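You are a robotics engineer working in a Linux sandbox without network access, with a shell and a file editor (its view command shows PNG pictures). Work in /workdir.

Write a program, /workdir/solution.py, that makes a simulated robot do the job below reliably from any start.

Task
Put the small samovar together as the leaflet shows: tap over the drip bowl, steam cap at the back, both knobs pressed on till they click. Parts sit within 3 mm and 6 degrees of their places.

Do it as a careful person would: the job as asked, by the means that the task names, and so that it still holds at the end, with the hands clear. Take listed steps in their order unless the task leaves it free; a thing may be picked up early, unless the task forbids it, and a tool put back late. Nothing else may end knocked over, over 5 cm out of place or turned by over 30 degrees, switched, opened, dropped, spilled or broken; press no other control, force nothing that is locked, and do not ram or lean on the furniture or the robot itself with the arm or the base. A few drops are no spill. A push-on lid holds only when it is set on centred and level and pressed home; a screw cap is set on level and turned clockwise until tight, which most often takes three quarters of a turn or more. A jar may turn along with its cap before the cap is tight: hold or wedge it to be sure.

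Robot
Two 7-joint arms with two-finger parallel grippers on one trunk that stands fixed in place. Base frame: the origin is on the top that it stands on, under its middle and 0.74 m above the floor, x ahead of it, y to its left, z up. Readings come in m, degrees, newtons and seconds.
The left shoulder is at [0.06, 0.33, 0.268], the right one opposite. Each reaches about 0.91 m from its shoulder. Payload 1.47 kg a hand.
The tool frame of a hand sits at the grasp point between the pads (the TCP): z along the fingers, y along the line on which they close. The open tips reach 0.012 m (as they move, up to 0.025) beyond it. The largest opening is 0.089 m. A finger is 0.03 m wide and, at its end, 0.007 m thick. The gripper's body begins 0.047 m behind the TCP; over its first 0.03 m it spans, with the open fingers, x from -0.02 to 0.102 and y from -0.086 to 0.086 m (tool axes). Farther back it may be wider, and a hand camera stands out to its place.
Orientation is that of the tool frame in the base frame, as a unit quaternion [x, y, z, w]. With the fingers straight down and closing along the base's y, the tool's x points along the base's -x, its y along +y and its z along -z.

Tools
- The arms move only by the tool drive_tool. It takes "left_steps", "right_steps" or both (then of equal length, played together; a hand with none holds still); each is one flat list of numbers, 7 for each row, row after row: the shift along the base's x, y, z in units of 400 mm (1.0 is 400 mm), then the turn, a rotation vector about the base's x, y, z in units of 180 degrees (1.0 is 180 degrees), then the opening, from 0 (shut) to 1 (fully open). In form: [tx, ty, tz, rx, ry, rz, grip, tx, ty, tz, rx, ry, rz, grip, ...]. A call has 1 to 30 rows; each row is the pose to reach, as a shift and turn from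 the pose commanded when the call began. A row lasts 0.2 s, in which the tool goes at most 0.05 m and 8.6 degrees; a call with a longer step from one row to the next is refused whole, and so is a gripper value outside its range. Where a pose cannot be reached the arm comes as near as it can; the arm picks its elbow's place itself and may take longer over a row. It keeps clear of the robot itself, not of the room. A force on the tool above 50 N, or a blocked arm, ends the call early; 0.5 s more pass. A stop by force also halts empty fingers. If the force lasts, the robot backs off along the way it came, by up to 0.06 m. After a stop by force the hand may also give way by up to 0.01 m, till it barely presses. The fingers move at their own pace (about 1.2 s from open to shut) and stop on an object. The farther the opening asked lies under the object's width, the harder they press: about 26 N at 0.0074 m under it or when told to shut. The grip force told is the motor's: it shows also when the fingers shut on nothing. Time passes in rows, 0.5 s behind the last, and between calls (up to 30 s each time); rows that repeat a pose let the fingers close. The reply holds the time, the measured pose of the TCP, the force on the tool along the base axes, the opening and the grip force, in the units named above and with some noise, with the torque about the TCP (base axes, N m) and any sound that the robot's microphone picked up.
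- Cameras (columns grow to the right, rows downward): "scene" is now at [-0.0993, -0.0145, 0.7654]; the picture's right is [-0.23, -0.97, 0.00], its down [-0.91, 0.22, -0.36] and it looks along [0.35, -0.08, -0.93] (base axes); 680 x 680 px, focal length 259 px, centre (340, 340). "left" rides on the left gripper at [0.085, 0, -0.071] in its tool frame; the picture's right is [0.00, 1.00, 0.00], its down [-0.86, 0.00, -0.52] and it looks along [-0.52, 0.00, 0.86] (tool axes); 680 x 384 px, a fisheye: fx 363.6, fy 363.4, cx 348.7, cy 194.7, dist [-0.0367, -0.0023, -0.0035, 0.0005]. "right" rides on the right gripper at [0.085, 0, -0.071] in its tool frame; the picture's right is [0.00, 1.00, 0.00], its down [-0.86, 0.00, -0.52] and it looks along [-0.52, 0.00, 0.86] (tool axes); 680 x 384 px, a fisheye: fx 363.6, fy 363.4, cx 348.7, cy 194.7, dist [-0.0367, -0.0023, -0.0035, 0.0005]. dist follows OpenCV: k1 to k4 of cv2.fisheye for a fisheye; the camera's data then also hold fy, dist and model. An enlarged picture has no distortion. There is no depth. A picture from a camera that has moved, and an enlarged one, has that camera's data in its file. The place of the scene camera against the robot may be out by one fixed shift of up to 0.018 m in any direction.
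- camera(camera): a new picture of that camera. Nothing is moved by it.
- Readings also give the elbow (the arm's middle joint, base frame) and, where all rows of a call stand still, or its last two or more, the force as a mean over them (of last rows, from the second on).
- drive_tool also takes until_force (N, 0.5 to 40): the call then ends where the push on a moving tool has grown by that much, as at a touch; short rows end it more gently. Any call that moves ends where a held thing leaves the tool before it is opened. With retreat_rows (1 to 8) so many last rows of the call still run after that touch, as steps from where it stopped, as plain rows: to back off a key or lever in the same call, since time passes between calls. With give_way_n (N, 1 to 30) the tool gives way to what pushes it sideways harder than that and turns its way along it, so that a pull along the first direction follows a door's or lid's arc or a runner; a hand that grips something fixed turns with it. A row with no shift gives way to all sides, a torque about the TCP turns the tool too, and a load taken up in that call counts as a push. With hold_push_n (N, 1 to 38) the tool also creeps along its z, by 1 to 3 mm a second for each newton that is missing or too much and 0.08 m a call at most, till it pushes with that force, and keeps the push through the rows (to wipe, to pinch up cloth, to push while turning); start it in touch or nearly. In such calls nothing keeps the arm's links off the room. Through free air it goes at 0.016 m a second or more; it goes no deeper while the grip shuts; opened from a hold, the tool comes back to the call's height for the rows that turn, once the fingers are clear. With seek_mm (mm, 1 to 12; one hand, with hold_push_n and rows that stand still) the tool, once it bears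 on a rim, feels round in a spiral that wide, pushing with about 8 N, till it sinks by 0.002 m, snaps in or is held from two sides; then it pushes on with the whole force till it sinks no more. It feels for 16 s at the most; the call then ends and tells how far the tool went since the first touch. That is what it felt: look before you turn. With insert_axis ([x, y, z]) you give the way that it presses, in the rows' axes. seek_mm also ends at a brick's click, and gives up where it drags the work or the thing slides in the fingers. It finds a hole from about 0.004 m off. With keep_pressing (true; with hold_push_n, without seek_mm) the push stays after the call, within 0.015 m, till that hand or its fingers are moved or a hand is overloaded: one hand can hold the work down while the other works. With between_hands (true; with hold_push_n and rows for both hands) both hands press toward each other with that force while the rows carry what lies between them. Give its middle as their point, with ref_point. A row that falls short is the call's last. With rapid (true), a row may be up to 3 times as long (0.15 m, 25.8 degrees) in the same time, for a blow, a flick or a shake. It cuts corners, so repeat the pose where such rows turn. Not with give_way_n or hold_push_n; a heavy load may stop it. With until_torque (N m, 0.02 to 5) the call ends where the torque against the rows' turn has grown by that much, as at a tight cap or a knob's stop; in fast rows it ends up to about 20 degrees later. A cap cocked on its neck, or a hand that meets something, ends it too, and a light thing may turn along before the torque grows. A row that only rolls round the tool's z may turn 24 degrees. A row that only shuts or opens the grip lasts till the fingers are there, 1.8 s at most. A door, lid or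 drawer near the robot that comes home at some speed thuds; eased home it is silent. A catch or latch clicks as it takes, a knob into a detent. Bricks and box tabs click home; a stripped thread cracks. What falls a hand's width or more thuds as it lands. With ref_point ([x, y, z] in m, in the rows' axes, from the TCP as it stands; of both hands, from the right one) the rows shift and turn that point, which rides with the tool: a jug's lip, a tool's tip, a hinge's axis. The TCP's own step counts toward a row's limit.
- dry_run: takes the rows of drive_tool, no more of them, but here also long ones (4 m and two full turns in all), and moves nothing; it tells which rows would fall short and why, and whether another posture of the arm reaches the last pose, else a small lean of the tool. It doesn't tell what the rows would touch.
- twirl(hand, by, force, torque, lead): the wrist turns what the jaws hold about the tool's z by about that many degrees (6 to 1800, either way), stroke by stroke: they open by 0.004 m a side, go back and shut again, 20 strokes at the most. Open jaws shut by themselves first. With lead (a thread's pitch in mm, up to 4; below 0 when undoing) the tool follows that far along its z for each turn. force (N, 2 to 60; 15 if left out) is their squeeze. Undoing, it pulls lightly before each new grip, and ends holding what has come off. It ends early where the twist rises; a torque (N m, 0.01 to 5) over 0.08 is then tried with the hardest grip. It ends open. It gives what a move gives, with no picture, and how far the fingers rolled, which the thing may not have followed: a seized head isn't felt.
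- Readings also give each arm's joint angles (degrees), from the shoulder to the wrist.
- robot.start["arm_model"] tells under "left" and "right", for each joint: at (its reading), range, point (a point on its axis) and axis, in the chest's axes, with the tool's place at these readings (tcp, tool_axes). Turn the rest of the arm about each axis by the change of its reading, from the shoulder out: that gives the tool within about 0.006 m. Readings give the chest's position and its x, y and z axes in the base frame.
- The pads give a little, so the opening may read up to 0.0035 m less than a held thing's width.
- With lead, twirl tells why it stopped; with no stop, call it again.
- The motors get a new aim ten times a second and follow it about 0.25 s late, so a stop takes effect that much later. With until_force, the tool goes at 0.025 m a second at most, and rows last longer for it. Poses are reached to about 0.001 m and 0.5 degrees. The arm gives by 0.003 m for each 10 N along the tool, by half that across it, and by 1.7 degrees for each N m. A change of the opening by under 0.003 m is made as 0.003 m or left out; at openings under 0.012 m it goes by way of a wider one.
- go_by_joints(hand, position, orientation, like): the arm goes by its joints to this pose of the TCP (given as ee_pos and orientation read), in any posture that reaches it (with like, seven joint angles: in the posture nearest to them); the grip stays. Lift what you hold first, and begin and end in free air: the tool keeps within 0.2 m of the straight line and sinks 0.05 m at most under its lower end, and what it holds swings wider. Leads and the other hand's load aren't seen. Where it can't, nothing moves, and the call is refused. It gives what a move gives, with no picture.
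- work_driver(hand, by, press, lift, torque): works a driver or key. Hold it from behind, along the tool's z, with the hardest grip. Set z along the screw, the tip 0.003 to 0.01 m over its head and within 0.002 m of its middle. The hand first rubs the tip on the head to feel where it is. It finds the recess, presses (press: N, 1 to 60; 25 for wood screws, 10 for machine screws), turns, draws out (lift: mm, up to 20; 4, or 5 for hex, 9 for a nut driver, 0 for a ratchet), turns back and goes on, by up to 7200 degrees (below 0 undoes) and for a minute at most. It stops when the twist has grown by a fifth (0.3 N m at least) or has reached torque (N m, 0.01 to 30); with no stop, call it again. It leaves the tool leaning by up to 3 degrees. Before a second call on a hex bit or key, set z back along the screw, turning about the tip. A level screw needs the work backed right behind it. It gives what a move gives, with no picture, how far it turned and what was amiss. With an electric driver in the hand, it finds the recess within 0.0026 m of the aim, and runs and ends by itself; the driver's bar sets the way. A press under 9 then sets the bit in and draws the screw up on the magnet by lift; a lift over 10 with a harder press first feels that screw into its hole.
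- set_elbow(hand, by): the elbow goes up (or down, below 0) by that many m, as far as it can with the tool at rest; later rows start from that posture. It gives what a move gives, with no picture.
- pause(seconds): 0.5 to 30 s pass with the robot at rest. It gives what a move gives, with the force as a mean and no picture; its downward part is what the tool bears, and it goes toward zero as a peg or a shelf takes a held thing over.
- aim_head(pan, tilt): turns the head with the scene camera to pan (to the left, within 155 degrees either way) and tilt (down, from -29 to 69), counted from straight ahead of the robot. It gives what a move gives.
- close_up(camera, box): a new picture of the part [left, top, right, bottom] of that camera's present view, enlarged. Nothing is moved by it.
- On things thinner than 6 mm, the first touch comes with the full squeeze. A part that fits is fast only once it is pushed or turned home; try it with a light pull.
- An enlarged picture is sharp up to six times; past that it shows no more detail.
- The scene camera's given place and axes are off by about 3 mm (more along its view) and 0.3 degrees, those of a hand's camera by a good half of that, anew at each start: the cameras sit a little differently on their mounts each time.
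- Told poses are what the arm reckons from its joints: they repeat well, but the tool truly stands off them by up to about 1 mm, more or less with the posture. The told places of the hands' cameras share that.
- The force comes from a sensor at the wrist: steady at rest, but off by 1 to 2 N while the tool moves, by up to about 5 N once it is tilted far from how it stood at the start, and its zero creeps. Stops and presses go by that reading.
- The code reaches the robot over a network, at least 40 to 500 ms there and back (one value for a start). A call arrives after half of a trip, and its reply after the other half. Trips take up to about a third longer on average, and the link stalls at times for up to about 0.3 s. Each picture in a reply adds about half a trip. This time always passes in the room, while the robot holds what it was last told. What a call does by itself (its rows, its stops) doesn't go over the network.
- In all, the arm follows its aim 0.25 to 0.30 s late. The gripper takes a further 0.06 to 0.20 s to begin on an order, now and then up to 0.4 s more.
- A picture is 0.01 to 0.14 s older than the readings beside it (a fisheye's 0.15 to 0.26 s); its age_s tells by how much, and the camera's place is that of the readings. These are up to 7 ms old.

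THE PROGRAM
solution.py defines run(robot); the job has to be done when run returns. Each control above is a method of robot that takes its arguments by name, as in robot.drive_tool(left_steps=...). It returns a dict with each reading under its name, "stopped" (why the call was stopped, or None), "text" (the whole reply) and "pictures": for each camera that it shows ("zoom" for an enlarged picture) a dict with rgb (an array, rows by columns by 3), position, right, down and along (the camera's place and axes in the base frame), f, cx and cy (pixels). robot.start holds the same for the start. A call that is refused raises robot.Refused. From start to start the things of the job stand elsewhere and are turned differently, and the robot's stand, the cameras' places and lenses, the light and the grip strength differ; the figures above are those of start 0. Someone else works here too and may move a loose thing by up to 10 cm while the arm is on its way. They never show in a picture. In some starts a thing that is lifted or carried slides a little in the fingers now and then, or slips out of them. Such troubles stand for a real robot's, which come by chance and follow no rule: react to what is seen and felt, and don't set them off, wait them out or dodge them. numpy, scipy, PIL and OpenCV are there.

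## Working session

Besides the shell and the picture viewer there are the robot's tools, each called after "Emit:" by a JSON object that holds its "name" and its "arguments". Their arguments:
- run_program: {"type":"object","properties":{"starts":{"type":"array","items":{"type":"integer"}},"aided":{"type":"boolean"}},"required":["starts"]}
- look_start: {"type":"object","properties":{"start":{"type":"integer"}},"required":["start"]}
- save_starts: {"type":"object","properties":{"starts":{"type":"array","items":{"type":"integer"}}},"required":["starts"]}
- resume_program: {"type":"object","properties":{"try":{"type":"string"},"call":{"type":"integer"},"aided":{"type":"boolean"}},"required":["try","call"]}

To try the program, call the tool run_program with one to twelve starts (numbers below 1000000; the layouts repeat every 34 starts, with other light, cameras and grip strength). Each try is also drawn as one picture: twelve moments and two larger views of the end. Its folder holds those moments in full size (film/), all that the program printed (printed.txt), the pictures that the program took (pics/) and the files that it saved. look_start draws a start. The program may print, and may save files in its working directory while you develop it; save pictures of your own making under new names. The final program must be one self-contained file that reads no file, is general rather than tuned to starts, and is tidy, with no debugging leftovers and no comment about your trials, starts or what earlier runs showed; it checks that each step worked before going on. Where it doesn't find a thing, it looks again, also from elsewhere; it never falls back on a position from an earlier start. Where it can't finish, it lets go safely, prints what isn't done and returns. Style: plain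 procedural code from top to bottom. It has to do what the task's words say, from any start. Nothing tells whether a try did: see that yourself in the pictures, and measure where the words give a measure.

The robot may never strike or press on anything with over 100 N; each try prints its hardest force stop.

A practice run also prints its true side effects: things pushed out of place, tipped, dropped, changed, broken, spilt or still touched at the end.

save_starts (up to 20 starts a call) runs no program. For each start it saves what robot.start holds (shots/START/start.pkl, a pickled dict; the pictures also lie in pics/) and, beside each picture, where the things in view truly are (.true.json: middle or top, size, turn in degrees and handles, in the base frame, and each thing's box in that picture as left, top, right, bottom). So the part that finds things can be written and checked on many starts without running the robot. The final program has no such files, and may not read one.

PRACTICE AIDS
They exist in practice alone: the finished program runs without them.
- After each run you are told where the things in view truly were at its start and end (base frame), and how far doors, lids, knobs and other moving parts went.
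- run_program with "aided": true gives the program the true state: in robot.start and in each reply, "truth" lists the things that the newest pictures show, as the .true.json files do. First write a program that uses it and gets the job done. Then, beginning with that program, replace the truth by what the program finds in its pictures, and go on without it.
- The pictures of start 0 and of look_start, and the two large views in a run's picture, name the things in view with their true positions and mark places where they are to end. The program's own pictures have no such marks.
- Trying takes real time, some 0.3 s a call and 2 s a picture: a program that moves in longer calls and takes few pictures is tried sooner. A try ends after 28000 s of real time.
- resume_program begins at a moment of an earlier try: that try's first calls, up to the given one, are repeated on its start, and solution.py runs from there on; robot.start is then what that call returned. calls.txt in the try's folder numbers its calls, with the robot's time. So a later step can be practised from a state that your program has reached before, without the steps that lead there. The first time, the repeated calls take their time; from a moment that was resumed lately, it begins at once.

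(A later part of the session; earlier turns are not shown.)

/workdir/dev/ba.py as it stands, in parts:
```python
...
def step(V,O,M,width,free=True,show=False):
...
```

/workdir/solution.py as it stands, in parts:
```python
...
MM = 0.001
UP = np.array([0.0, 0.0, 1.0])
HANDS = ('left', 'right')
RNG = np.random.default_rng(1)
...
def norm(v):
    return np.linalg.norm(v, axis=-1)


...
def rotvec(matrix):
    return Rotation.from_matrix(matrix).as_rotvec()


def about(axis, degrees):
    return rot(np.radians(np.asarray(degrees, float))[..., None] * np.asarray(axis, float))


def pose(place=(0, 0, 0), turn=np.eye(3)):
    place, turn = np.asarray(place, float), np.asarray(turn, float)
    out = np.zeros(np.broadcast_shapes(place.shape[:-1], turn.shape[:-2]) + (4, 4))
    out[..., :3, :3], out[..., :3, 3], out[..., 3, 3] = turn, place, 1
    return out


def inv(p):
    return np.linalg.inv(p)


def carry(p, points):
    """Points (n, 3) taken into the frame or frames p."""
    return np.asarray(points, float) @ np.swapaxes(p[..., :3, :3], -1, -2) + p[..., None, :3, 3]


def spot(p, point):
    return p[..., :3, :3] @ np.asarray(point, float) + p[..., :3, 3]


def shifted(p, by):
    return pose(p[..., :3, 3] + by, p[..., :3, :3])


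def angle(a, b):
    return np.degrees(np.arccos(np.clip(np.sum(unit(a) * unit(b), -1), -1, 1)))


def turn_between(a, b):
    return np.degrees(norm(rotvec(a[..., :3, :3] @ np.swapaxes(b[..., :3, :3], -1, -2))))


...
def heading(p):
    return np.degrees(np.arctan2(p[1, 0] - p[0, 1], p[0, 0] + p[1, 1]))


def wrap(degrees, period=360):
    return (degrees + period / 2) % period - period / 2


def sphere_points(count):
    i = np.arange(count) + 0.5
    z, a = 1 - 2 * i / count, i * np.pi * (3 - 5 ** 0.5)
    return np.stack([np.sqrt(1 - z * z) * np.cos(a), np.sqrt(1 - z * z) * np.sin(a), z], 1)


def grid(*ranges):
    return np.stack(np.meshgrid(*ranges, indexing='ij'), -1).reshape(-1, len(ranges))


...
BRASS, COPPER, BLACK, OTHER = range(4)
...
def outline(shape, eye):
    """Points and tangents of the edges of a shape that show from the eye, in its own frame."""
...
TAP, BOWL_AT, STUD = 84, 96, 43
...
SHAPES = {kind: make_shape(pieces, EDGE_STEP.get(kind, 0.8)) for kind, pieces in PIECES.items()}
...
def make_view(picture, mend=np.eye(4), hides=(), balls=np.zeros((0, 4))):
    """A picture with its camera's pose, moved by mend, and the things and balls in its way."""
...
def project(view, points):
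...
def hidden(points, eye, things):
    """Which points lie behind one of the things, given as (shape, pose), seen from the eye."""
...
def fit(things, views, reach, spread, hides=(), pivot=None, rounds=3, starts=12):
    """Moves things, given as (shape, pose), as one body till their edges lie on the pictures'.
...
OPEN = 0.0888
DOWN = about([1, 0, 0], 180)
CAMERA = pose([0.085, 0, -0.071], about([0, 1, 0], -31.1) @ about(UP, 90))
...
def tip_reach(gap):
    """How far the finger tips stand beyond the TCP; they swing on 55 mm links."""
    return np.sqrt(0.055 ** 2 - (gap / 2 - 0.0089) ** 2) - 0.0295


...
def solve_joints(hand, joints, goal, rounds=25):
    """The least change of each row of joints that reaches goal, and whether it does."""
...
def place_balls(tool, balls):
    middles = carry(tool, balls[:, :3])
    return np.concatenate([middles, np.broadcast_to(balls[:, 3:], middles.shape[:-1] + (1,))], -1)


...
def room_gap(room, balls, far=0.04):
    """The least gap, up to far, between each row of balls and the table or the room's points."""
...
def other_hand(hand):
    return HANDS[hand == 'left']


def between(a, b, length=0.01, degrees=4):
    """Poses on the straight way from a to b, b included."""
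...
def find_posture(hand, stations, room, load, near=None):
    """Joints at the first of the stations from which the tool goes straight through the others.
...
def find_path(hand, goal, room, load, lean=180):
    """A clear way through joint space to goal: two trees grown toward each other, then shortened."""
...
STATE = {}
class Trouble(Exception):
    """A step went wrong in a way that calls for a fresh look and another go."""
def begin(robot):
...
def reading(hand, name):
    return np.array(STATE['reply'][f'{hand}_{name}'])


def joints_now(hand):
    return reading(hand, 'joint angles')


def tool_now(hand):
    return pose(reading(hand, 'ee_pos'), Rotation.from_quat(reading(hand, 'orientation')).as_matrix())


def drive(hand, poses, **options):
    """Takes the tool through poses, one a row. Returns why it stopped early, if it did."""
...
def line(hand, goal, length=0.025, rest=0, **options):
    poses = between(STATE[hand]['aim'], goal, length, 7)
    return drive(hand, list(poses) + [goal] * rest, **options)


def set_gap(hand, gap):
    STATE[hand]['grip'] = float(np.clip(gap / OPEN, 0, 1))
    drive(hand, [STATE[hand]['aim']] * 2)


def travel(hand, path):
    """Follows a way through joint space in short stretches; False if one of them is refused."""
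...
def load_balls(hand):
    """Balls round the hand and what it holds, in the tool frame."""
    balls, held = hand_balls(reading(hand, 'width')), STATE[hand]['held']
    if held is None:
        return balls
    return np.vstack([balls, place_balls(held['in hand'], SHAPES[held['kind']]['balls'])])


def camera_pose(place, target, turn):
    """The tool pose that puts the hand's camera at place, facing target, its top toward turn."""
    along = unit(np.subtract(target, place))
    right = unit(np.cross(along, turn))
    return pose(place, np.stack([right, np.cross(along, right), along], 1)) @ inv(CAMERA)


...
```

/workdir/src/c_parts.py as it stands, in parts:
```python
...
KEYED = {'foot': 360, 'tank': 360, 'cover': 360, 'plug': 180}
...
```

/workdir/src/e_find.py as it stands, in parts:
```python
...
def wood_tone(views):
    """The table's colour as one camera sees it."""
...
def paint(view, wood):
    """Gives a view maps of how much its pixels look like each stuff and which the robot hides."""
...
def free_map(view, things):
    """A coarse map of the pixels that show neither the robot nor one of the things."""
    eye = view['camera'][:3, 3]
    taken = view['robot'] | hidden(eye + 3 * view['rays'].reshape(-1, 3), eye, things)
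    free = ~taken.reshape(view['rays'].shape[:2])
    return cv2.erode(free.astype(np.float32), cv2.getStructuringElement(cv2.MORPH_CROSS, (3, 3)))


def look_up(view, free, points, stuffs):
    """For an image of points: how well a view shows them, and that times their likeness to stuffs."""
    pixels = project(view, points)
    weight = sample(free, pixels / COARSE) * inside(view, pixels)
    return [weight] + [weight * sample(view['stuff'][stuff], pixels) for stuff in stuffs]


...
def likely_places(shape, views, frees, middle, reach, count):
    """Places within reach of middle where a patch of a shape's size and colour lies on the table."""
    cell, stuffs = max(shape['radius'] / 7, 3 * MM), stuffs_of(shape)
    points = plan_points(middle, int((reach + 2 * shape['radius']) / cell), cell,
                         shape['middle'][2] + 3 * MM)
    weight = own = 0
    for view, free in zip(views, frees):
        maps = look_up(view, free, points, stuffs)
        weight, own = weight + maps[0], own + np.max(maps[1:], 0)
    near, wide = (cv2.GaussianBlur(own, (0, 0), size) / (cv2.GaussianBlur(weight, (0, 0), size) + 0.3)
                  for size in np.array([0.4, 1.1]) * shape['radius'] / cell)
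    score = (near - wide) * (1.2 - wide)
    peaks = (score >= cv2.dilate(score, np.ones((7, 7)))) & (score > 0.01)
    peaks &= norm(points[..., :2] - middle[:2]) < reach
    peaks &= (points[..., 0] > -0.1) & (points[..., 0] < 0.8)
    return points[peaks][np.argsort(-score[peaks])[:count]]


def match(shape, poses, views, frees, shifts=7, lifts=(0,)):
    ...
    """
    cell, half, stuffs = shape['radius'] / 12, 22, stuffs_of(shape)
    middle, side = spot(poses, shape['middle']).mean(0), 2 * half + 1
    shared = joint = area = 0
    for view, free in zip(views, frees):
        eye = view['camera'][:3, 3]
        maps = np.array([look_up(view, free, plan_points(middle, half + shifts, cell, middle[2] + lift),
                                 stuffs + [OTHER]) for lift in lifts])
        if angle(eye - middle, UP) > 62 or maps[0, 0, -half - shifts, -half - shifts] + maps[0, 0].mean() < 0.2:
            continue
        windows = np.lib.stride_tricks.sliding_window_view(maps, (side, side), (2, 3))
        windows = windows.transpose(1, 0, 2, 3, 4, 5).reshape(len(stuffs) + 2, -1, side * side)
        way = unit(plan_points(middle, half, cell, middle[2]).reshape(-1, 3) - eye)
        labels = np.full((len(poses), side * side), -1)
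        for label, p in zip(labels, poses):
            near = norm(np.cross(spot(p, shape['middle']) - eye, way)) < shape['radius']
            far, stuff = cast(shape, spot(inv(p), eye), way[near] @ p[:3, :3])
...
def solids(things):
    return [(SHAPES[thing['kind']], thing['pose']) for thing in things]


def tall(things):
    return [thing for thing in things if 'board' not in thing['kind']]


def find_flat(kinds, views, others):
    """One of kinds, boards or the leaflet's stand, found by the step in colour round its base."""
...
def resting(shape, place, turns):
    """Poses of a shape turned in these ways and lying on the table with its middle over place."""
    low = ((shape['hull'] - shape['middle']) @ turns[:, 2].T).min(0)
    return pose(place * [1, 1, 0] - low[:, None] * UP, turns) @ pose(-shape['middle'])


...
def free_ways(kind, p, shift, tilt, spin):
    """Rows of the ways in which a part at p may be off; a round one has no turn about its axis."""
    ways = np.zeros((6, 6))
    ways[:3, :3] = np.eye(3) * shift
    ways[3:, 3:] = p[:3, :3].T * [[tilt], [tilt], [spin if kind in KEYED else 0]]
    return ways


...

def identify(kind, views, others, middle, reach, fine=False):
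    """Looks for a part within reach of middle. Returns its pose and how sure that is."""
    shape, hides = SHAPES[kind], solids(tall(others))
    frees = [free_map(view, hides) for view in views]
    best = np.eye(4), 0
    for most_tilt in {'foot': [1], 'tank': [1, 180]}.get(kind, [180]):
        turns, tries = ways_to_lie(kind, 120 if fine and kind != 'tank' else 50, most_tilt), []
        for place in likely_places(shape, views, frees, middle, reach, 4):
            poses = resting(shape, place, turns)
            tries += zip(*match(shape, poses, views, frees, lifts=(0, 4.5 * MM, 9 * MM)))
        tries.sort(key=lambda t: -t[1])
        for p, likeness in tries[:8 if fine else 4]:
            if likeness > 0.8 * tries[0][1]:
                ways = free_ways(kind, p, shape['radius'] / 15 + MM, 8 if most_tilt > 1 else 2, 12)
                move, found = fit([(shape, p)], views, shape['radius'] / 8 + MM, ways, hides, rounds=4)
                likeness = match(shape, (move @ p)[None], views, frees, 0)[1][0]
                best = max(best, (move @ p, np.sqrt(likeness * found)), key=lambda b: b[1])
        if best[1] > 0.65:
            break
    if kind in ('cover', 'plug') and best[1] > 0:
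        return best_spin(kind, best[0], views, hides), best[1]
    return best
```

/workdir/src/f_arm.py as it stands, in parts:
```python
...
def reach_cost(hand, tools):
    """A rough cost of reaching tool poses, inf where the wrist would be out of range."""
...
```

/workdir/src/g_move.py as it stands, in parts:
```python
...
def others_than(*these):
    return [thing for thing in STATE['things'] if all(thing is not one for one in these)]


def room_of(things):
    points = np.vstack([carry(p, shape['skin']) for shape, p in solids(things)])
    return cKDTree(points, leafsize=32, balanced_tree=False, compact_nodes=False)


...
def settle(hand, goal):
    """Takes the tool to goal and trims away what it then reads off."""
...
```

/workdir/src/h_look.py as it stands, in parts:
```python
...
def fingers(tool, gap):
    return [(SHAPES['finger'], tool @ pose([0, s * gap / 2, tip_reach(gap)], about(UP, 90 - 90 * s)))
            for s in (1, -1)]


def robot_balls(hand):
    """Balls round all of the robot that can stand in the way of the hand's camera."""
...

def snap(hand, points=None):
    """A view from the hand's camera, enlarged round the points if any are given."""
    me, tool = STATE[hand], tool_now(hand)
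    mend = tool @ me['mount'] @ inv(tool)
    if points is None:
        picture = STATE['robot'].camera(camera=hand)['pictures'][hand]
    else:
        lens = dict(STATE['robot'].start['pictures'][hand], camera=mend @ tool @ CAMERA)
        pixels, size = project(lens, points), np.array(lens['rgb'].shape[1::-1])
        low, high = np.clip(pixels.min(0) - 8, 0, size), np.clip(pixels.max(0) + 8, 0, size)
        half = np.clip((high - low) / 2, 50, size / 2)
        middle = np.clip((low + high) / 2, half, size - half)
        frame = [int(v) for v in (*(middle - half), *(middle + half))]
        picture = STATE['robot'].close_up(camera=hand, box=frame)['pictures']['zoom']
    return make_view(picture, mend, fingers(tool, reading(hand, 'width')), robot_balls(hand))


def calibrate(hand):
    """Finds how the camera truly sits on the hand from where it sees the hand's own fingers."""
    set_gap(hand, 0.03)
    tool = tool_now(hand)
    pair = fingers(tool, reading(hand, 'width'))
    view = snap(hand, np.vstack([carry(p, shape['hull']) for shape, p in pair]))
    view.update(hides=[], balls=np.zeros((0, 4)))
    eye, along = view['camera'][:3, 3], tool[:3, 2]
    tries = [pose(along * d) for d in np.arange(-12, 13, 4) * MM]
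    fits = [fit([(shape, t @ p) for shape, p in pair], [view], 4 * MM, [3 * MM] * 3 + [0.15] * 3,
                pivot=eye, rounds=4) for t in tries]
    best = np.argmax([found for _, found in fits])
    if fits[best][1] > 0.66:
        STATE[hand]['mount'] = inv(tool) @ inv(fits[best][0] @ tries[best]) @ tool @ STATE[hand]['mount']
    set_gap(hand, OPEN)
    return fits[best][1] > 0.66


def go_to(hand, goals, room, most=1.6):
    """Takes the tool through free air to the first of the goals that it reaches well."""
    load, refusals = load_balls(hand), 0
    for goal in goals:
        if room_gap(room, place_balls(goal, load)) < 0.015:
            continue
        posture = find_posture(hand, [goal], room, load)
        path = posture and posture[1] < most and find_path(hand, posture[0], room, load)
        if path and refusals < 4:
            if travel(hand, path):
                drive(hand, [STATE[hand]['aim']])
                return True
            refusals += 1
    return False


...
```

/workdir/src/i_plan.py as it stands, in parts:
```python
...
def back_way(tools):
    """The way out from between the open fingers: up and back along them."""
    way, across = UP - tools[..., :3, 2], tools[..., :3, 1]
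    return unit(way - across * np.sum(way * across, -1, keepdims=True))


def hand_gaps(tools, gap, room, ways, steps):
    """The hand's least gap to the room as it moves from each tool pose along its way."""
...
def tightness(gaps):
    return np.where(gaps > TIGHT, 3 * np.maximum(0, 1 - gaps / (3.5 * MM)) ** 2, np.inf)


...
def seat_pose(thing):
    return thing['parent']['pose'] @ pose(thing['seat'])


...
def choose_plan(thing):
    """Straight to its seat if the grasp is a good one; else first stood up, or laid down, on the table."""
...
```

```bash
cd /workdir && python - <<'EOF'
p='src/h_look.py'; s=open(p).read()
a=s.index("def snap"); b=s.index("def calibrate")
s=s[:a]+'''def snap(hand, points=None):
    """A view from the hand's camera, enlarged round the points if any are given."""
    me, tool = STATE[hand], tool_now(hand)
    mend = tool @ me['mount'] @ inv(tool)
    if points is None:
        picture = STATE['robot'].camera(camera=hand)['pictures'][hand]
    else:
        lens = dict(STATE['robot'].start['pictures'][hand], camera=mend @ tool @ CAMERA)
        pixels, size = project(lens, points), np.array(lens['rgb'].shape[1::-1])
        low, high = np.clip(pixels.min(0) - 8, 0, size), np.clip(pixels.max(0) + 8, 0, size)
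        half = np.clip((high - low) / 2, 50, size / 2)
        middle = np.clip((low + high) / 2, half, size - half)
        frame = [int(v) for v in (*(middle - half), *(middle + half))]
        picture = STATE['robot'].close_up(camera=hand, box=frame)['pictures']['zoom']
    if me['held']:
        me['held']['pose'] = tool @ me['held']['in hand']
    view = make_view(picture, mend, fingers(tool, reading(hand, 'width')), robot_balls(hand))
    return view if me['wood'] is None else paint(view, me['wood'])


def round_about(middle, radius):
    return middle + sphere_points(40) * radius


def middle_of(thing):
    return spot(thing['pose'], SHAPES[thing['kind']]['middle'])


'''+s[b:]
a=s.index("def go_to")
s=s[:a]+'''def room_for(hand):
    """What a hand has to keep clear of; before the survey, all that could stand on the table."""
    if STATE['things']:
        return room_of(others_than(STATE[hand]['held']))
    across = np.arange(-0.7, 0.7, 0.02)
    return cKDTree(np.vstack([grid(np.arange(0.1, 0.75, 0.02), across, [0.12, 0.19]),
                              grid(np.arange(0.46, 0.75, 0.02), across[10:-10], [0.27])]))


def go_by(hand, joints, room):
    """Takes an arm through free air to these joint angles, once the other is out of its way."""
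    if STATE['active'] == other_hand(hand):
        park(other_hand(hand))
    STATE['active'], held = hand, STATE[hand]['held']
    for _ in range(3):
        path = find_path(hand, joints, room, load_balls(hand), 12 if held and held['kind'] == 'tank' else 100)
        log('path', hand, path and len(path), joints.round())  #dbg
        if not path:
            return False
        if travel(hand, path):
            drive(hand, [tool_now(hand)])
            return True
    return False


def go_to(hand, goals, most=1.6):
    """Takes the tool to the first of the goals that it reaches well."""
    room, load, failures = room_for(hand), load_balls(hand), 0
    for goal in goals:
        if room_gap(room, place_balls(goal, load)) > 0.015 and failures < 3:
            posture = find_posture(hand, [goal], room, load)
            if posture and posture[1] < most:
                if go_by(hand, posture[0], room):
                    return True
                failures += 1
    return False


def park(hand):
    """Takes a hand out to its side, high above everything."""
    side = 1 if hand == 'left' else -1
    STATE['active'] = hand
    done = go_to(hand, [pose([0.12, 0.66 * side, z], about(UP, 80 * side) @ DOWN)
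                        for z in (0.36, 0.4, 0.44, 0.48)])
    STATE['active'], STATE[hand]['stand'] = None, joints_now(hand)
    return done


def survey_views(hand, turn=0):
    """Wide views from above of the part of the table that a hand reaches."""
    me, side = STATE[hand], 1 if hand == 'left' else -1
    column, views = me['arm']['points'][0] * [1, 1, 0], []
    for way, aim in ((-52, 0.3), (-35, 0.6), (0, 0.3), (42, 0.3)):
        out = about(UP, way * side + turn)[:, 0]
        if go_to(hand, [camera_pose(column + (0.36 + d) * out + [0, 0, 0.48 + d], column + aim * out, out)
                        for d in (0, 0.02, 0.04)]):
            me['calibrated'] = me['calibrated'] or calibrate(hand)
            views.append(snap(hand))
    if me['wood'] is None and views:
        me['wood'] = wood_tone(views)
        views = [paint(view, me['wood']) for view in views]
    return views


def watch_poses(hand, points, far, hides, others):
    """Tool poses that show points from above, and from another side than the other views do."""
    middle, held = points.mean(0), STATE[hand]['held']
    yaw, lean, way = grid(np.arange(0, 360, 30), (0, 20, 40), np.arange(0, 360, 45)).T
    yaw, lean, way = (v[(lean > 0) | (way == 0)] for v in (yaw, lean, way))
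    turns = about(about(UP, way)[:, :, 0], lean) @ about(UP, yaw) @ DOWN
    tools = pose(middle - turns @ spot(CAMERA, [0, -far * (0.25 if held else 0.07), far]), turns)
    eyes, out = (tools @ CAMERA)[:, :3, 3], middle - STATE[hand]['arm']['points'][0]
    cost = lean / (2 if held else 20) + angle(turns[:, :, 0], out * [1, 1, 0]) / 150 + reach_cost(hand, tools)
    cost[angle(eyes - middle, UP) > 55] = np.inf
    for view in others:
        cost += np.maximum(0, 40 - angle(middle - eyes, middle - view['camera'][:3, 3])) / 6
    for i in np.flatnonzero(np.isfinite(cost)):
        cost[i] += 6 * hidden(points, eyes[i], hides).mean()
    return tools[np.argsort(cost)[:min(60, np.isfinite(cost).sum())]]


def watch(points, far, hides, zoom=None, count=2):
    """Views of points from different sides, by the hand that is best placed for it."""
    hands = [hand for hand in HANDS if STATE[hand]['held']] or sorted(HANDS, key=lambda hand: abs(
        norm(points.mean(0) - STATE[hand]['arm']['points'][0]) - 0.4) - 0.15 * (hand == STATE['active']))
    views = []
    for hand in hands:
        while len(views) < count and go_to(hand, watch_poses(hand, points, far, hides, views), 2.5):
            views.append(snap(hand, zoom))
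    return views
'''
open(p,'w').write(s)
p='src/e_find.py'; s=open(p).read()
s=s.replace("return pose(place * [1, 1, 0] - low[:, None] * UP, turns)","return pose(place - low[:, None] * UP, turns)")
s=s.replace("lying on the table with its middle over place","lying at the height of place, its middle over it")
s=s.replace("""                         shape['middle'][2] + 3 * MM)""","""                         middle[2] + shape['middle'][2] + 3 * MM)""")
s=s.replace("poses = resting(shape, place, turns)","poses = resting(shape, np.r_[place[:2], middle[2]], turns)")
s=s.replace('''"""Looks for a part within reach of middle. Returns''','''"""Looks for a part that lies within reach of middle. Returns''')
s=s.replace("""        if angle(eye - middle, UP) > 62 or maps[0, 0, -half - shifts, -half - shifts] + maps[0, 0].mean() < 0.2:""","""        if angle(eye - middle, UP) > 62 or maps[0, 0].mean() < 0.05:""")
open(p,'w').write(s)
EOF
cat > src/j_scene.py <<'EOF'
# ---------------------------------------------------------------- knowing where things are

# The leaflet's order: each part, what it sits on, where (mm) and how deep it goes in (mm).
STEPS = [
    ('grate', 'foot', (0, 0, 34.3), 26),
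    ('bowl', 'foot', (0, -BOWL_AT, 7.6), 4),
    ('tank', 'foot', (0, 0, 49), 19),
    ('plug', 'tank', (0, -TAP, 33.6), 21),
    ('cover', 'tank', (0, 0, 105.8), 55),
    ('cap', 'cover', (0, STUD, 9.25), 12),
    ('knob', 'cover', (STUD, 0, 9.25), 11),
    ('knob', 'cover', (-STUD, 0, 9.25), 11),
    ('crown', 'cover', (0, 0, 28.3), 26),
    ('damper', 'tank', (0, 0, 152), 8),
]
BY_SIZE = ('foot', 'tank', 'cover', 'crown', 'bowl', 'grate', 'damper', 'plug', 'cap', 'knob', 'knob')
TABLE, SURE = np.array([0.3, 0, 0]), 0.56
AWAY = pose([0, 0, -1])


def survey():
    """Looks the table over and lists what is on it. A part that isn't found is marked lost."""
    for hand in ('right', 'left', 'right'):
        if not STATE[hand].get('parked'):
            STATE[hand]['parked'] = park(hand)
    views = survey_views('right') + survey_views('left')
    things = [find_flat(['leaflet'], views, [])]
    for kind in BY_SIZE:
        p, sure = identify(kind, views, things, TABLE, 0.85)
        log('survey', kind, sure, p)  #dbg
        things.append({'kind': kind, 'pose': p if sure > SURE else AWAY, 'placed': False, 'set down': 0})
    for _ in range(2):
        things.append(find_flat(['tank board', 'parts board'], views, things))
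    STATE['things'] = things


def lost(thing):
    return thing['pose'][2, 3] < -0.5


def move_with(thing, new):
    """Gives a thing a new pose; the parts that sit on it go along."""
    move, thing['pose'] = new @ inv(thing['pose']), new
    for part in STATE['things']:
        if part.get('placed') and part['parent'] is thing:
            move_with(part, move @ part['pose'])


def riders(thing):
    return [part for part in STATE['things'] if part.get('placed') and thing['kind'] == 'foot']


def search(thing, near=None):
    """Finds a part that isn't where it was: round there first, then all over the table."""
    kind, others = thing['kind'], others_than(thing, *riders(thing))
    near = middle_of(thing) if near is None else near
    for attempt in range(0 if near[2] > -0.5 else 1, 3):
        if attempt == 0:
            middle, reach = near * [1, 1, 0], 0.2
            views = watch(round_about(middle + 0.09 * UP, 0.08), 0.33, solids(tall(others)), count=3)
        else:
            middle, reach = TABLE, 0.85
            hands = [hand for hand in HANDS if STATE[hand]['held']] or HANDS
            views = sum((survey_views(hand, 30 * attempt - 45) for hand in hands), [])
        p, sure = identify(kind, views, others, middle, reach, on=riders(thing))
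        log('search', kind, attempt, sure, p)  #dbg
        if sure > SURE:
            return move_with(thing, p)
    raise Trouble(f"the {kind} is nowhere to be seen")


def refine(thing, views, shift, tilt, spin):
    """Fits a thing that is near its pose to the views. Returns the pose and the edges' share."""
    shape, p = SHAPES[thing['kind']], thing['pose']
    move, found = fit([(shape, p)], views, 2.5 * shift, free_ways(thing['kind'], p, shift, tilt, spin),
                      solids(tall(others_than(thing))), rounds=4)
    return move @ p, found


def close_views(thing):
    shape, middle = SHAPES[thing['kind']], middle_of(thing)
    points = carry(thing['pose'], shape['skin'][RNG.choice(len(shape['skin']), 60)])
    return watch(points - points.mean(0) + middle, max(0.18, 0.09 + 1.4 * shape['radius']),
                 solids(tall(others_than(thing))), round_about(middle, 0.9 * shape['radius'] + 0.018))


def inspect(thing):
    """Measures a loose part from close by; looks for it if it isn't there."""
    kind = thing['kind']
    for _ in range(3):
        if not lost(thing):
            views, shape = close_views(thing), SHAPES[kind]
            p, sure = identify(kind, views, others_than(thing, *riders(thing)), middle_of(thing) * [1, 1, 0],
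                               0.02 + shape['radius'] / 3, True, riders(thing))
            if sure > SURE:
                move_with(thing, p)
                p, found = refine(thing, views, MM, 0.2 if kind == 'foot' else 2, 2)
                log('inspect', kind, len(views), sure, found, p); show(views, [(shape, p)], 'inspect ' + kind)  #dbg
                if found > 0.5:
                    return move_with(thing, p)
            log('inspect failed', kind, len(views), sure); show(views, [(shape, p)], 'miss ' + kind)  #dbg
        search(thing)
    raise Trouble(f"the {kind} can't be made out")


def gone(view):
    """The loose things that a wide view should show but doesn't."""
    missing = []
    for thing in STATE['things']:
        if thing['kind'] in BY_SIZE and not thing['placed'] and not lost(thing) and 'in hand' not in thing:
            shape, free = SHAPES[thing['kind']], free_map(view, solids(tall(others_than(thing))))
            points = carry(thing['pose'], shape['skin'][::7])[None]
            weight, own = look_up(view, free, points, [OTHER])
            if weight.mean() > 0.4 and own.sum() < 0.35 * weight.sum():
                missing.append(thing)
    return missing


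def seat_error(thing):
    """How far a part is from its seat: across, in height, in tilt and in turn."""
    off = inv(seat_pose(thing)) @ thing['pose']
    turn = wrap(heading(off), KEYED[thing['kind']]) if thing['kind'] in KEYED else 0
    return norm(off[:2, 3]), off[2, 3], angle(off[:3, 2], UP), abs(turn)


def check_seat(thing):
    """Measures a part that was set in, and what it sits on. Tells whether it is in its place."""
    parent, views = thing['parent'], close_views(thing)
    p, found = refine(parent, views, 0.7 * MM, 0.2, 0.7)
    log('parent', parent['kind'], found, (p - parent['pose'])[:3, 3] * 1000)  #dbg
    if found > 0.5:
        thing['pose'] = p @ inv(parent['pose']) @ thing['pose']
        move_with(parent, p)
    p, found = refine(thing, views, 1.5 * MM, 2, 2)
    show(views, [(SHAPES[thing['kind']], p)] + solids([parent]), 'seat ' + thing['kind'])  #dbg
    if found < 0.5:
        raise Trouble(f"the {thing['kind']} isn't at its seat")
    thing['pose'] = p
    across, height, tilt, turn = seat_error(thing)
    log('seat', thing['kind'], found, across * 1000, height * 1000, tilt, turn)  #dbg
    return across < 2.8 * MM and abs(height) < 2 * MM and tilt < 5.5 and turn < 3
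EOF
cat > src/k_work.py <<'EOF'
# ---------------------------------------------------------------- handling the parts

def holding(hand):
    """Whether the hand still has its part; if not, the part is taken to lie under the hand."""
    me = STATE[hand]
    if me['held'] and reading(hand, 'width') < min(me['held']['width'] - 4.5 * MM, 2 * MM + me['held']['width'] / 2):
        thing = me['held']
        thing['pose'] = resting(SHAPES[thing['kind']], tool_now(hand)[:3, 3] * [1, 1, 0], np.eye(3)[None])[0]
        let_go(hand)
    return me['held'] is not None


def let_go(hand):
    thing, STATE[hand]['held'] = STATE[hand]['held'], None
    del thing['in hand']
    set_gap(hand, thing['width'] + SLACK)


def back_off(hand, far=HOVER):
    now = tool_now(hand)
    line(hand, shifted(now, far * (UP if STATE[hand]['held'] else back_way(now))), 0.012)


def hover(hand, joints, goal):
    """Takes the tool through free air to the posture planned for goal, and on to goal."""
    room = room_for(hand)
    moved, good = solve_joints(hand, joints[None], goal)
    if not good[0] or not go_by(hand, moved[0], room):
        raise Trouble(f'the {hand} arm finds no way')


def look_round(hand):
    """Makes sure that nothing has been moved while the arm was on its way."""
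    missing = gone(snap(hand))
    if missing:
        back_off(hand, 0.1)
        for thing in missing:
            search(thing)
        raise Trouble(f"the {missing[0]['kind']} has been moved")


def pick(thing, plan):
    hand, shape, grasp = plan['hand'], SHAPES[thing['kind']], plan['grasp']
    tool = thing['pose'] @ grasp
    hover(hand, plan['joints'][0], shifted(tool, HOVER * back_way(tool)))
    set_gap(hand, plan['width'] + SLACK + 4 * MM)
    look_round(hand)
    view = snap(hand, round_about(middle_of(thing), shape['radius'] + 5 * MM))
    move, found = fit([(shape, thing['pose'])], [view], 3 * MM, [MM, MM, 0.2 * MM, 0.2, 0.2, 0.5],
                      solids(tall(others_than(thing))))
    log('before grasp', found, (spot(move, middle_of(thing)) - middle_of(thing)) * 1000)  #dbg
    show([view], [(shape, move @ thing['pose'])], 'pick ' + thing['kind'])  #dbg
    if found < 0.45:
        raise Trouble(f"the {thing['kind']} isn't where it was")
    thing['pose'], tool = move @ thing['pose'], move @ tool
    STATE[hand]['grip'] = (plan['width'] + SLACK) / OPEN
    settle(hand, shifted(tool, 0.022 * back_way(tool)))
    if line(hand, tool, 3 * MM, 1, until_force=6):
        raise Trouble(f"the fingers met something beside the {thing['kind']}")
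    log('at grasp', (inv(tool) @ tool_now(hand))[:3, 3] * 1000, turn_between(tool, tool_now(hand)))  #dbg
    set_gap(hand, 0)
    log('gripped', reading(hand, 'width') * 1000, plan['width'] * 1000, reading(hand, 'force'))  #dbg
    STATE[hand]['held'] = thing
    thing.update({'in hand': inv(grasp), 'width': plan['width']})
    if not -4.5 * MM < reading(hand, 'width') - plan['width'] < 2.5 * MM:
        let_go(hand)
        raise Trouble(f"the {thing['kind']} wasn't gripped right")
    tool = tool_now(hand)
    up = shifted(tool, 0.012 * UP)
    drive(hand, [*between(tool, up, 4 * MM), *between(up, shifted(up, 0.03 * back_way(up)), 0.01)])
    if not holding(hand):
        raise Trouble(f"the {thing['kind']} slipped out")


def look_at_held(hand, also=np.zeros((0, 3))):
    """Measures how the part sits in the fingers, from a view that also shows some other points."""
    thing, tool = STATE[hand]['held'], tool_now(hand)
    shape, p = SHAPES[thing['kind']], tool @ thing['in hand']
    view = snap(hand, np.vstack([round_about(spot(p, shape['middle']), shape['radius'] + 4 * MM), also]))
    ways = np.zeros((6, 6))
    ways[:3, :3] = tool[:3, :3].T * [[0.8 * MM], [0.3 * MM], [0.8 * MM]]
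    ways[3:, 3:] = [0.7 * tool[:3, 0], 3 * tool[:3, 1], 1.5 * (thing['kind'] in KEYED) * p[:3, 2]]
    pads, hides = spot(tool, [0, 0, tip_reach(thing['width']) - 6 * MM]), solids(tall(others_than(thing)))
    move, found = fit([(shape, p)], [view], 3 * MM, ways, hides, pads, 4)
    if found < 0.7:
        for slide, turn in grid(np.arange(0, 13, 4) * MM, np.arange(-24, 25, 12)):
            slip = pose(pads - slide * UP, about(tool[:3, 1], turn)) @ pose(-pads)
            more, better = fit([(shape, slip @ p)], [view], 4 * MM, 2 * ways, hides, pads, 4, 6)
            move, found = (more @ slip, better) if better > found + 0.04 else (move, found)
    log('held', found, (spot(move, p[:3, 3]) - p[:3, 3]) @ tool[:3, :3] * 1000, np.degrees(rotvec(move[:3, :3])) @ tool[:3, :3])  #dbg
    thing['pose'], thing['in hand'] = move @ p, inv(tool) @ move @ p
    if found < 0.4:
        show([view], [(shape, move @ p)], 'held ' + thing['kind'])  #dbg
        raise Trouble(f"the {thing['kind']} can't be made out in the fingers")
    return view


def set_down(thing, plan):
    hand, goal = plan['hand'], plan['end'] @ inv(plan['grasp'])
    hover(hand, plan['joints'][1], shifted(plan['end'], 0.03 * UP))
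    look_round(hand)
    view = look_at_held(hand)
    show([view], solids([thing]), 'down ' + thing['kind'])  #dbg
    end = goal @ inv(thing['in hand'])
    settle(hand, shifted(end, 0.01 * UP))
    why = line(hand, end, 1.5 * MM, 1, until_force=4 + 5 * (thing['kind'] == 'tank'))
    log('set down', why, (tool_now(hand) - end)[:3, 3] * 1000)  #dbg
    thing['pose'] = tool_now(hand) @ thing['in hand']
    thing['set down'] += 1
    let_go(hand)
    back_off(hand)


def line_up(thing, plan):
    """Brings the held part over its seat by sight. Returns its pose at the seat as seen from here."""
    hand, parent = plan['hand'], thing['parent']
    goal = plan['end'] @ inv(plan['grasp'])
    for attempt, gap in enumerate((0.014, 0.006, 0.006, 0.006)):
        over = goal @ pose((thing['depth'] + gap) * UP)
        settle(hand, over @ inv(thing['in hand']))
        view = look_at_held(hand, round_about(goal[:3, 3], SHAPES[thing['kind']]['radius'] + 0.015))
        seen = goal @ inv(plan['end'] @ inv(plan['grasp'])) @ parent['pose']
        move, found = fit([(SHAPES[parent['kind']], seen)], [view], 2.5 * MM,
                          [0.7 * MM, 0.7 * MM, 0.2 * MM, 0.1, 0.1, 0.3],
                          solids(tall(others_than(parent))), goal[:3, 3])
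        log('target', found, (spot(move, goal[:3, 3]) - goal[:3, 3]) * 1000)  #dbg
        show([view], solids([thing]) + [(SHAPES[parent['kind']], move @ seen)], 'over ' + thing['kind'])  #dbg
        if found < 0.4:
            raise Trouble(f"the {parent['kind']} isn't where it was")
        goal = move @ goal
        off = inv(move @ over) @ thing['pose']
        if attempt and norm(off[:2, 3]) < 0.5 * MM and angle(off[:3, 2], UP) < 1.5:
            break
    return goal


def insert(thing, plan):
    hand, depth = plan['hand'], thing['depth']
    hover(hand, plan['joints'][1], shifted(plan['end'], (depth + 0.025) * UP))
    look_round(hand)
    goal = line_up(thing, plan)

    def tool_at(height):
        return goal @ pose(height * UP) @ inv(thing['in hand'])

    settle(hand, tool_at(depth + 3 * MM))
    log('force over', reading(hand, 'force'))  #dbg
    rows = [*between(tool_now(hand), tool_at(3 * MM), 1.5 * MM), *between(tool_at(3 * MM), tool_at(-3 * MM), MM)]
    why = drive(hand, rows, until_force=6)
    off = inv(goal) @ tool_now(hand) @ thing['in hand']
    log('inserted', why, off[:3, 3] * 1000, reading(hand, 'force'), STATE['reply']['text'][-200:] if 'lick' in STATE['reply']['text'] else '')  #dbg
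    if not holding(hand) or off[2, 3] > (0.7 * depth if thing['kind'] == 'knob' else 3 * MM):
        raise Trouble(f"the {thing['kind']} didn't go in")
    thing['pose'] = seat_pose(thing) @ inv(seat_pose(thing)) @ plan['end'] @ inv(plan['grasp']) @ pose(max(0, off[2, 3]) * UP)
    let_go(hand)
    back_off(hand)


def press(thing):
    """Presses a knob home with the shut fingers. Tells whether it clicked."""
    top, room = thing['pose'] @ pose(0.025 * UP), room_of(others_than(thing))
    tools = top @ pose(turn=about(UP, np.arange(0, 360, 15)) @ DOWN) @ pose(-tip_reach(0) * UP)
    hand = STATE['active']
    costs = tightness(hand_gaps(tools, 0, room, UP, (-6 * MM, 0))) + reach_cost(hand, tools)
    costs += turn_between(tools, tool_now(hand)) / 200
    set_gap(hand, 0)
    if not go_to(hand, shifted(tools, 0.03 * UP)[np.argsort(costs)[:np.isfinite(costs).sum()]], 4):
        raise Trouble('the knob is out of reach for pressing')
    tool = tools[np.argmin(turn_between(tools, tool_now(hand)))]
    settle(hand, shifted(tool, 3 * MM * UP))
    for force in (3, 4, 4, 4, 4, 4, 4, 4, 4):
        why = line(hand, shifted(tool_now(hand), -8 * MM * UP), 0.5 * MM, until_force=force)
        log('press', why, (tool_now(hand)[2, 3] - tool[2, 3]) * 1000, reading(hand, 'force'), [l for l in STATE['reply']['text'].split('\n') if 'lick' in l or 'sound' in l])  #dbg
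        if 'click' in STATE['reply']['text'] or reading(hand, 'force')[2] > 36:
            break
    clicked = 'click' in STATE['reply']['text']
    back_off(hand)
    return clicked


def install(thing):
    """Takes one part to its seat, as often as it needs. Tells whether it sits there."""
    for _ in range(10):
        try:
            if 'in hand' not in thing:
                inspect(thing)
            plan = choose_plan(thing)
            if not plan:
                raise Trouble(f"there is no way to take the {thing['kind']}")
            log('plan', thing['kind'], plan['hand'], plan['cost'], plan['aim']['seat'], angle((thing['pose'] @ plan['grasp'])[:3, 2], -UP), angle(plan['end'][:3, 2], -UP), plan['end'][:3, 3])  #dbg
            if 'in hand' not in thing:
                pick(thing, plan)
            if not plan['aim']['seat']:
                set_down(thing, plan)
                continue
            insert(thing, plan)
            if thing['kind'] == 'knob':
                press(thing)
            thing['placed'] = check_seat(thing)
            if thing['placed']:
                return True
        except Trouble as trouble:
            print(trouble)
            log('TROUBLE', trouble)  #dbg
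            if STATE['active']:
                holding(STATE['active'])
                back_off(STATE['active'])
            return False  #dbg
    return False


def run(robot):
    begin(robot)
    survey()
    for number, (kind, base, seat, depth) in enumerate(STEPS):
        parent = next(t for t in STATE['things'] if t['kind'] == base)
        thing = next(t for t in STATE['things'] if t['kind'] == kind and not t['placed'])
        thing.update(parent=parent, seat=np.array(seat) * MM, depth=depth * MM)
        if number == 0:
            inspect(parent)
        if not install(thing):
            print('not done:', ', '.join(step[0] for step in STEPS[number:]))
            break
    if STATE['active']:
        park(STATE['active'])
EOF
python - <<'EOF'
p='/workdir/src/e_find.py'; s=open(p).read()
s=s.replace("def identify(kind, views, others, middle, reach, fine=False):","def identify(kind, views, others, middle, reach, fine=False, on=()):")
open(p,'w').write(s)
EOF
cat > dev/x_dbg.py <<'EOF'
import time,pickle
_T0=time.time(); _N=[0]
def _f(x):
    if isinstance(x,np.ndarray) and x.shape==(4,4): return f"[{x[0,3]:.4f} {x[1,3]:.4f} {x[2,3]:.4f} t{angle(x[:3,2],UP):.1f} y{heading(x):.1f}]"
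    if isinstance(x,np.ndarray): return '['+' '.join(f'{v:.2f}' if abs(v)<20 else f'{v:.0f}' for v in x.ravel())+']'
    if isinstance(x,(float,np.floating)): return f'{x:.2f}'
    return str(x)
def log(*a):
    with open('log.txt','a') as f: f.write(f"{STATE['reply']['clock']:.0f} "+' '.join(_f(x) for x in a)+'\n')
def show(views,things,name):
    for view in views:
        scale=480/max(view['rgb'].shape[:2])
        im=(255*(view['rgb'][:,:,::-1]/255.)**.75).astype(np.uint8); im=cv2.resize(im,None,fx=scale,fy=scale,interpolation=cv2.INTER_AREA)
        eye=view['camera'][:3,3]
        for k,(s,p) in enumerate(things):
            P=carry(p,outline(s,spot(inv(p),eye))[0]); P=P[~hidden(P,eye,view['hides']+things[:k]+things[k+1:])]
            for u in (project(view,P)+0.5)*scale-0.5:
                x,y=int(round(u[0])),int(round(u[1]))
                if 0<=x<im.shape[1] and 0<=y<im.shape[0]: im[y,x:x+2]=(0,255,0) if k==0 else (255,80,0)
        _N[0]+=1; cv2.putText(im,f"{_N[0]} {name} {STATE['reply']['clock']:.0f}",(3,14),0,0.5,(255,0,255),1); cv2.imwrite(f"v{_N[0]:03d}_{name.replace(' ','_')}.jpg",im)
EOF
cat > build.py <<'EOF'
import glob,sys,re
def source(): return '\n\n'.join(open(f).read().rstrip('\n')+'\n' for f in sorted(glob.glob('/workdir/src/*.py')))
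if __name__=='__main__':
    s=source()
    if len(sys.argv)==1: s=''.join(l for l in s.splitlines(True) if not l.rstrip().endswith('#dbg'))
    for extra in sys.argv[1:]: s+='\n\n'+open(extra).read()
    compile(s,'solution.py','exec'); open('/workdir/solution.py','w').write(s)
EOF
cat >> dev/lib.py <<'EOF'
def log(*a): pass
def show(*a): pass
EOF
python build.py dev/x_dbg.py; wc -l solution.py
```

```text
1806 solution.py
```

Emit:
{"name": "run_program", "arguments": {"starts": [2]}}

```text
start 2: the program ran to its end; ended at 417 s after 230 calls; force stops 0; side effects: none; picture: runs/012_start2/film.png
truly, at the start (base frame, m): samovar foot middle [0.388, -0.168, 0.03], turned -177.0 degrees; samovar tank middle [0.382, 0.233, 0.089], turned 86.0 degrees; drip bowl middle [0.229, 0.204, 0.024], turned -125.0 degrees; fire grate middle [0.225, -0.024, 0.026], turned -143.0 degrees; tap plug middle [0.505, -0.642, 0.036], turned 101.0 degrees; samovar cover middle [0.419, -0.396, 0.022], turned 80.0 degrees; steam cap middle [0.228, -0.541, 0.021], turned -62.0 degrees; samovar crown middle [0.394, -0.521, 0.029], turned 48.0 degrees; flue damper middle [0.224, -0.614, 0.029], turned -57.0 degrees; cover knob middle [0.29, -0.455, 0.018], turned 79.0 degrees; cover knob middle [0.289, -0.527, 0.018], turned 55.0 degrees; samovar leaflet middle [0.628, -0.215, 0.133], turned -90.0 degrees; samovar tank board middle [0.34, 0.111, 0.011], turned -83.0 degrees; samovar parts board middle [0.361, -0.537, 0.015], turned -92.0 degrees
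truly, at the end (base frame, m): samovar foot middle [0.388, -0.168, 0.03], turned -177.0 degrees; samovar tank middle [0.382, 0.233, 0.089], turned 86.0 degrees; drip bowl middle [0.229, 0.204, 0.024], turned -125.0 degrees; fire grate middle [0.39, -0.197, 0.053], turned -5.0 degrees; tap plug middle [0.505, -0.642, 0.036], turned 101.0 degrees; samovar cover middle [0.419, -0.396, 0.022], turned 80.0 degrees; steam cap middle [0.228, -0.541, 0.021], turned -62.0 degrees; samovar crown middle [0.394, -0.521, 0.029], turned 48.0 degrees; flue damper middle [0.224, -0.614, 0.029], turned -57.0 degrees; cover knob middle [0.29, -0.455, 0.018], turned 79.0 degrees; cover knob middle [0.289, -0.527, 0.018], turned 55.0 degrees; samovar parts board middle [0.361, -0.537, 0.015], turned -92.0 degrees
the grate is nowhere to be seen
not done: grate, bowl, tank, plug, cover, cap, knob, knob, crown, damper
```

```bash
cd /workdir/runs/012_start2 && cat log.txt; ls; tail -5 calls.txt | cut -c1-250; cat > /workdir/dev/vs.py <<'EOF'
import sys,glob,cv2,numpy as np,os
run=sorted(glob.glob(f'/workdir/runs/*{sys.argv[1]}'))[-1]; fs=sorted(glob.glob(run+'/v[0-9]*.jpg')); sel=[]
for a in sys.argv[2:]:
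    if a[0].isdigit():
        lo,_,hi=a.partition('-'); sel+=[f for f in fs if int(lo)<=int(os.path.basename(f)[1:4])<=int(hi or lo)]
    else: sel+=[f for f in fs if a in os.path.basename(f)]
ims=[cv2.imread(f) for f in sel or fs][:20]; n=3 if len(ims)<=6 else 4 if len(ims)<=16 else 5; S=480 if n==3 else 360 if n==4 else 300
ims=[cv2.resize(i,None,fx=S/480,fy=S/480,interpolation=cv2.INTER_AREA) for i in ims]; h=max(i.shape[0] for i in ims)
ims=[np.pad(i,((0,h-i.shape[0]),(0,S-i.shape[1]),(0,0))) for i in ims]; n=min(n,len(ims))
while len(ims)%n: ims.append(ims[0]*0)
cv2.imwrite('/tmp/a.png',np.vstack([np.hstack(ims[i:i+n]) for i in range(0,len(ims),n)]))
EOF
python /workdir/dev/vs.py 012_start2
```

```text
0 path right 2 [-67 -28 -9.00 121 -4.00 86 5.00]
5 path left 4 [-83 -27 2.00 121 1.00 86 -1.00]
19 path right 2 [47 -52 3.00 141 4.00 68 -4.00]
32 path right 2 [2.00 -67 30 161 65 34 -45]
37 path right 2 [-0.00 -52 0.00 141 0.00 67 -0.00]
43 path right 2 [-40 -52 -1.00 141 -2.00 67 1.00]
47 path right 2 [-76 -27 -3.00 121 -1.00 86 2.00]
53 path left 2 [48 -52 2.00 141 3.00 68 -3.00]
68 path left 2 [68 -67 -30 161 -64 34 45]
73 path left 2 [26 -55 -14.00 140 -19.00 71 17.00]
77 path left 2 [-17.00 -54 -14.00 140 -18.00 70 17.00]
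82 survey foot 0.87 [0.3905 -0.1966 -0.0010 t0.2 y-176.7]
82 survey tank 0.79 [0.3581 0.2353 0.0088 t0.4 y86.3]
82 survey cover 0.83 [0.4200 -0.3974 0.0078 t8.4 y80.3]
82 survey crown 0.79 [0.3942 -0.5211 0.0080 t2.1 y0.0]
82 survey bowl 0.91 [0.2289 0.2038 0.0097 t0.7 y0.0]
82 survey grate 0.86 [0.2254 -0.0229 0.0089 t0.8 y-0.1]
82 survey damper 0.75 [0.2256 -0.6147 0.0062 t1.8 y-0.6]
82 survey plug 0.69 [0.5070 -0.6431 0.0077 t1.0 y-78.9]
82 survey cap 0.67 [0.2303 -0.5329 0.0163 t94.8 y2.4]
82 survey knob 0.78 [0.2789 -0.4560 0.0198 t102.0 y-5.2]
82 survey knob 0.76 [0.2785 -0.5237 0.0194 t99.1 y-5.7]
82 path left 2 [-55 -29 -18.00 121 -9.00 87 10.00]
116 path right 2 [21 -12.00 1.00 134 0.00 58 -7.00]
124 path right 2 [15.00 -23 1.00 144 0.00 59 105]
133 inspect foot 2 0.90 0.89 [0.3897 -0.1979 -0.0009 t0.3 y-177.5]
133 path right 2 [62 -13.00 0.00 151 0.00 42 2.00]
142 path right 2 [59 -12.00 3.00 151 1.00 42 -119]
150 inspect grate 2 0.89 0.87 [0.2250 -0.0236 0.0089 t0.2 y-0.0]
150 plan grate right 0.49 True 0.19 0.34 [0.39 -0.20 0.08]
150 path right 2 [51 -11.00 11.00 152 3.00 39 90]
167 before grasp 0.90 [0.29 0.10 0.23]
176 at grasp [0.03 -0.14 0.21] 0.44
178 gripped 14.70 14.80 [-0.10 -0.10 0.20]
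180 path right 4 [22 -13.00 -0.00 148 -0.00 45 -85]
197 held 0.89 [-0.78 -0.14 -0.21] [-0.02 -1.02 -0.00]
197 target 0.82 [-0.09 -0.30 0.37]
202 held 0.87 [0.18 -0.12 0.03] [-0.13 -0.21 0.00]
202 target 0.81 [-0.11 0.02 0.12]
208 held 0.87 [0.17 -0.08 -0.15] [0.02 0.31 -0.00]
208 target 0.82 [-0.11 0.10 0.13]
213 held 0.88 [0.06 -0.11 0.03] [0.07 -0.13 -0.00]
213 target 0.84 [0.08 0.21 0.10]
218 force over [0.10 -0.10 -0.30]
224 inserted stopped in row 23 (right hand): the force on the tool changed by as much as was asked; the commanded pose now lies on the row's line, as far along as the tool got [0.29 -0.70 2.15] [0.00 -0.10 0.80] 
227 path right 2 [20 -15.00 2.00 148 1.00 47 -9.00]
233 path right 2 [27 -15.00 -5.00 148 -2.00 47 114]
241 parent foot 0.70 [0.24 -0.04 0.49]
241 seat grate 0.82 0.87 2.26 0.56 0
241 path right 2 [22 -15.00 0.00 148 0.00 47 -8.00]
249 path right 2 [22 -14.00 -0.00 147 -0.00 47 -128]
258 inspect failed grate 2 0
258 path right 2 [25 -11.00 -2.00 115 -0.00 76 -7.00]
266 path right 2 [10.00 -28 1.00 129 1.00 79 101]
275 path right 2 [32 -31 -0.00 132 -0.00 80 -118]
287 search grate 0 0.50 [0.4197 -0.4024 0.0190 t107.8 y-17.6]
287 path right 2 [-68 -28 -9.00 121 -4.00 86 5.00]
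296 path left 2 [64 -52 2.00 141 2.00 67 -2.00]
305 path left 2 [19.00 -66 29 161 63 33 -44]
311 path left 2 [14.00 -52 0.00 141 0.00 67 -0.00]
316 path left 2 [-27 -52 -0.00 141 -0.00 67 0.00]
320 path left 2 [-79 -27 -1.00 121 -0.00 86 1.00]
328 path right 2 [31 -52 4.00 141 5.00 68 -4.00]
335 path right 2 [-8.00 -64 27 161 59 30 -41]
342 path right 2 [-15.00 -52 -0.00 141 -0.00 67 0.00]
347 path right 2 [-46 -53 -6.00 141 -8.00 68 7.00]
351 search grate 1 0.50 [0.5609 -0.7620 0.0265 t74.0 y2.3]
351 path right 2 [-76 -27 -3.00 121 -1.00 86 2.00]
356 path left 2 [36 -52 1.00 141 1.00 67 -1.00]
363 path left 2 [48 -65 -28 161 -60 30 42]
369 path left 2 [8.00 -54 -13.00 140 -17.00 70 15.00]
373 path left 2 [-42 -53 -9.00 140 -11.00 69 10.00]
378 path left 2 [-75 -27 -4.00 121 -2.00 86 2.00]
382 path right 2 [63 -52 2.00 141 3.00 67 -2.00]
393 path right 2 [18.00 -66 30 161 63 33 -44]
398 path right 2 [11.00 -52 3.00 141 3.00 68 -3.00]
404 path right 2 [-22 -52 -3.00 141 -4.00 68 3.00]
408 search grate 2 0.54 [0.7624 -0.6500 0.0015 t12.9 y-0.5]
408 TROUBLE the grate is nowhere to be seen
412 path right 2 [-75 -27 -4.00 121 -2.00 86 2.00]
calls.txt
film
film.png
log.txt
pics
printed.txt
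solution.py
v001_inspect_foot.jpg
v002_inspect_foot.jpg
v003_inspect_grate.jpg
v004_inspect_grate.jpg
v005_pick_grate.jpg
v006_over_grate.jpg
v007_over_grate.jpg
v008_over_grate.jpg
v009_over_grate.jpg
v010_seat_grate.jpg
v011_seat_grate.jpg
v012_miss_grate.jpg
v013_miss_grate.jpg
226 408.5 s camera
227 411.9 s drive_tool
228 413.6 s go_by_joints
229 415.4 s go_by_joints
230 416.7 s drive_tool
```

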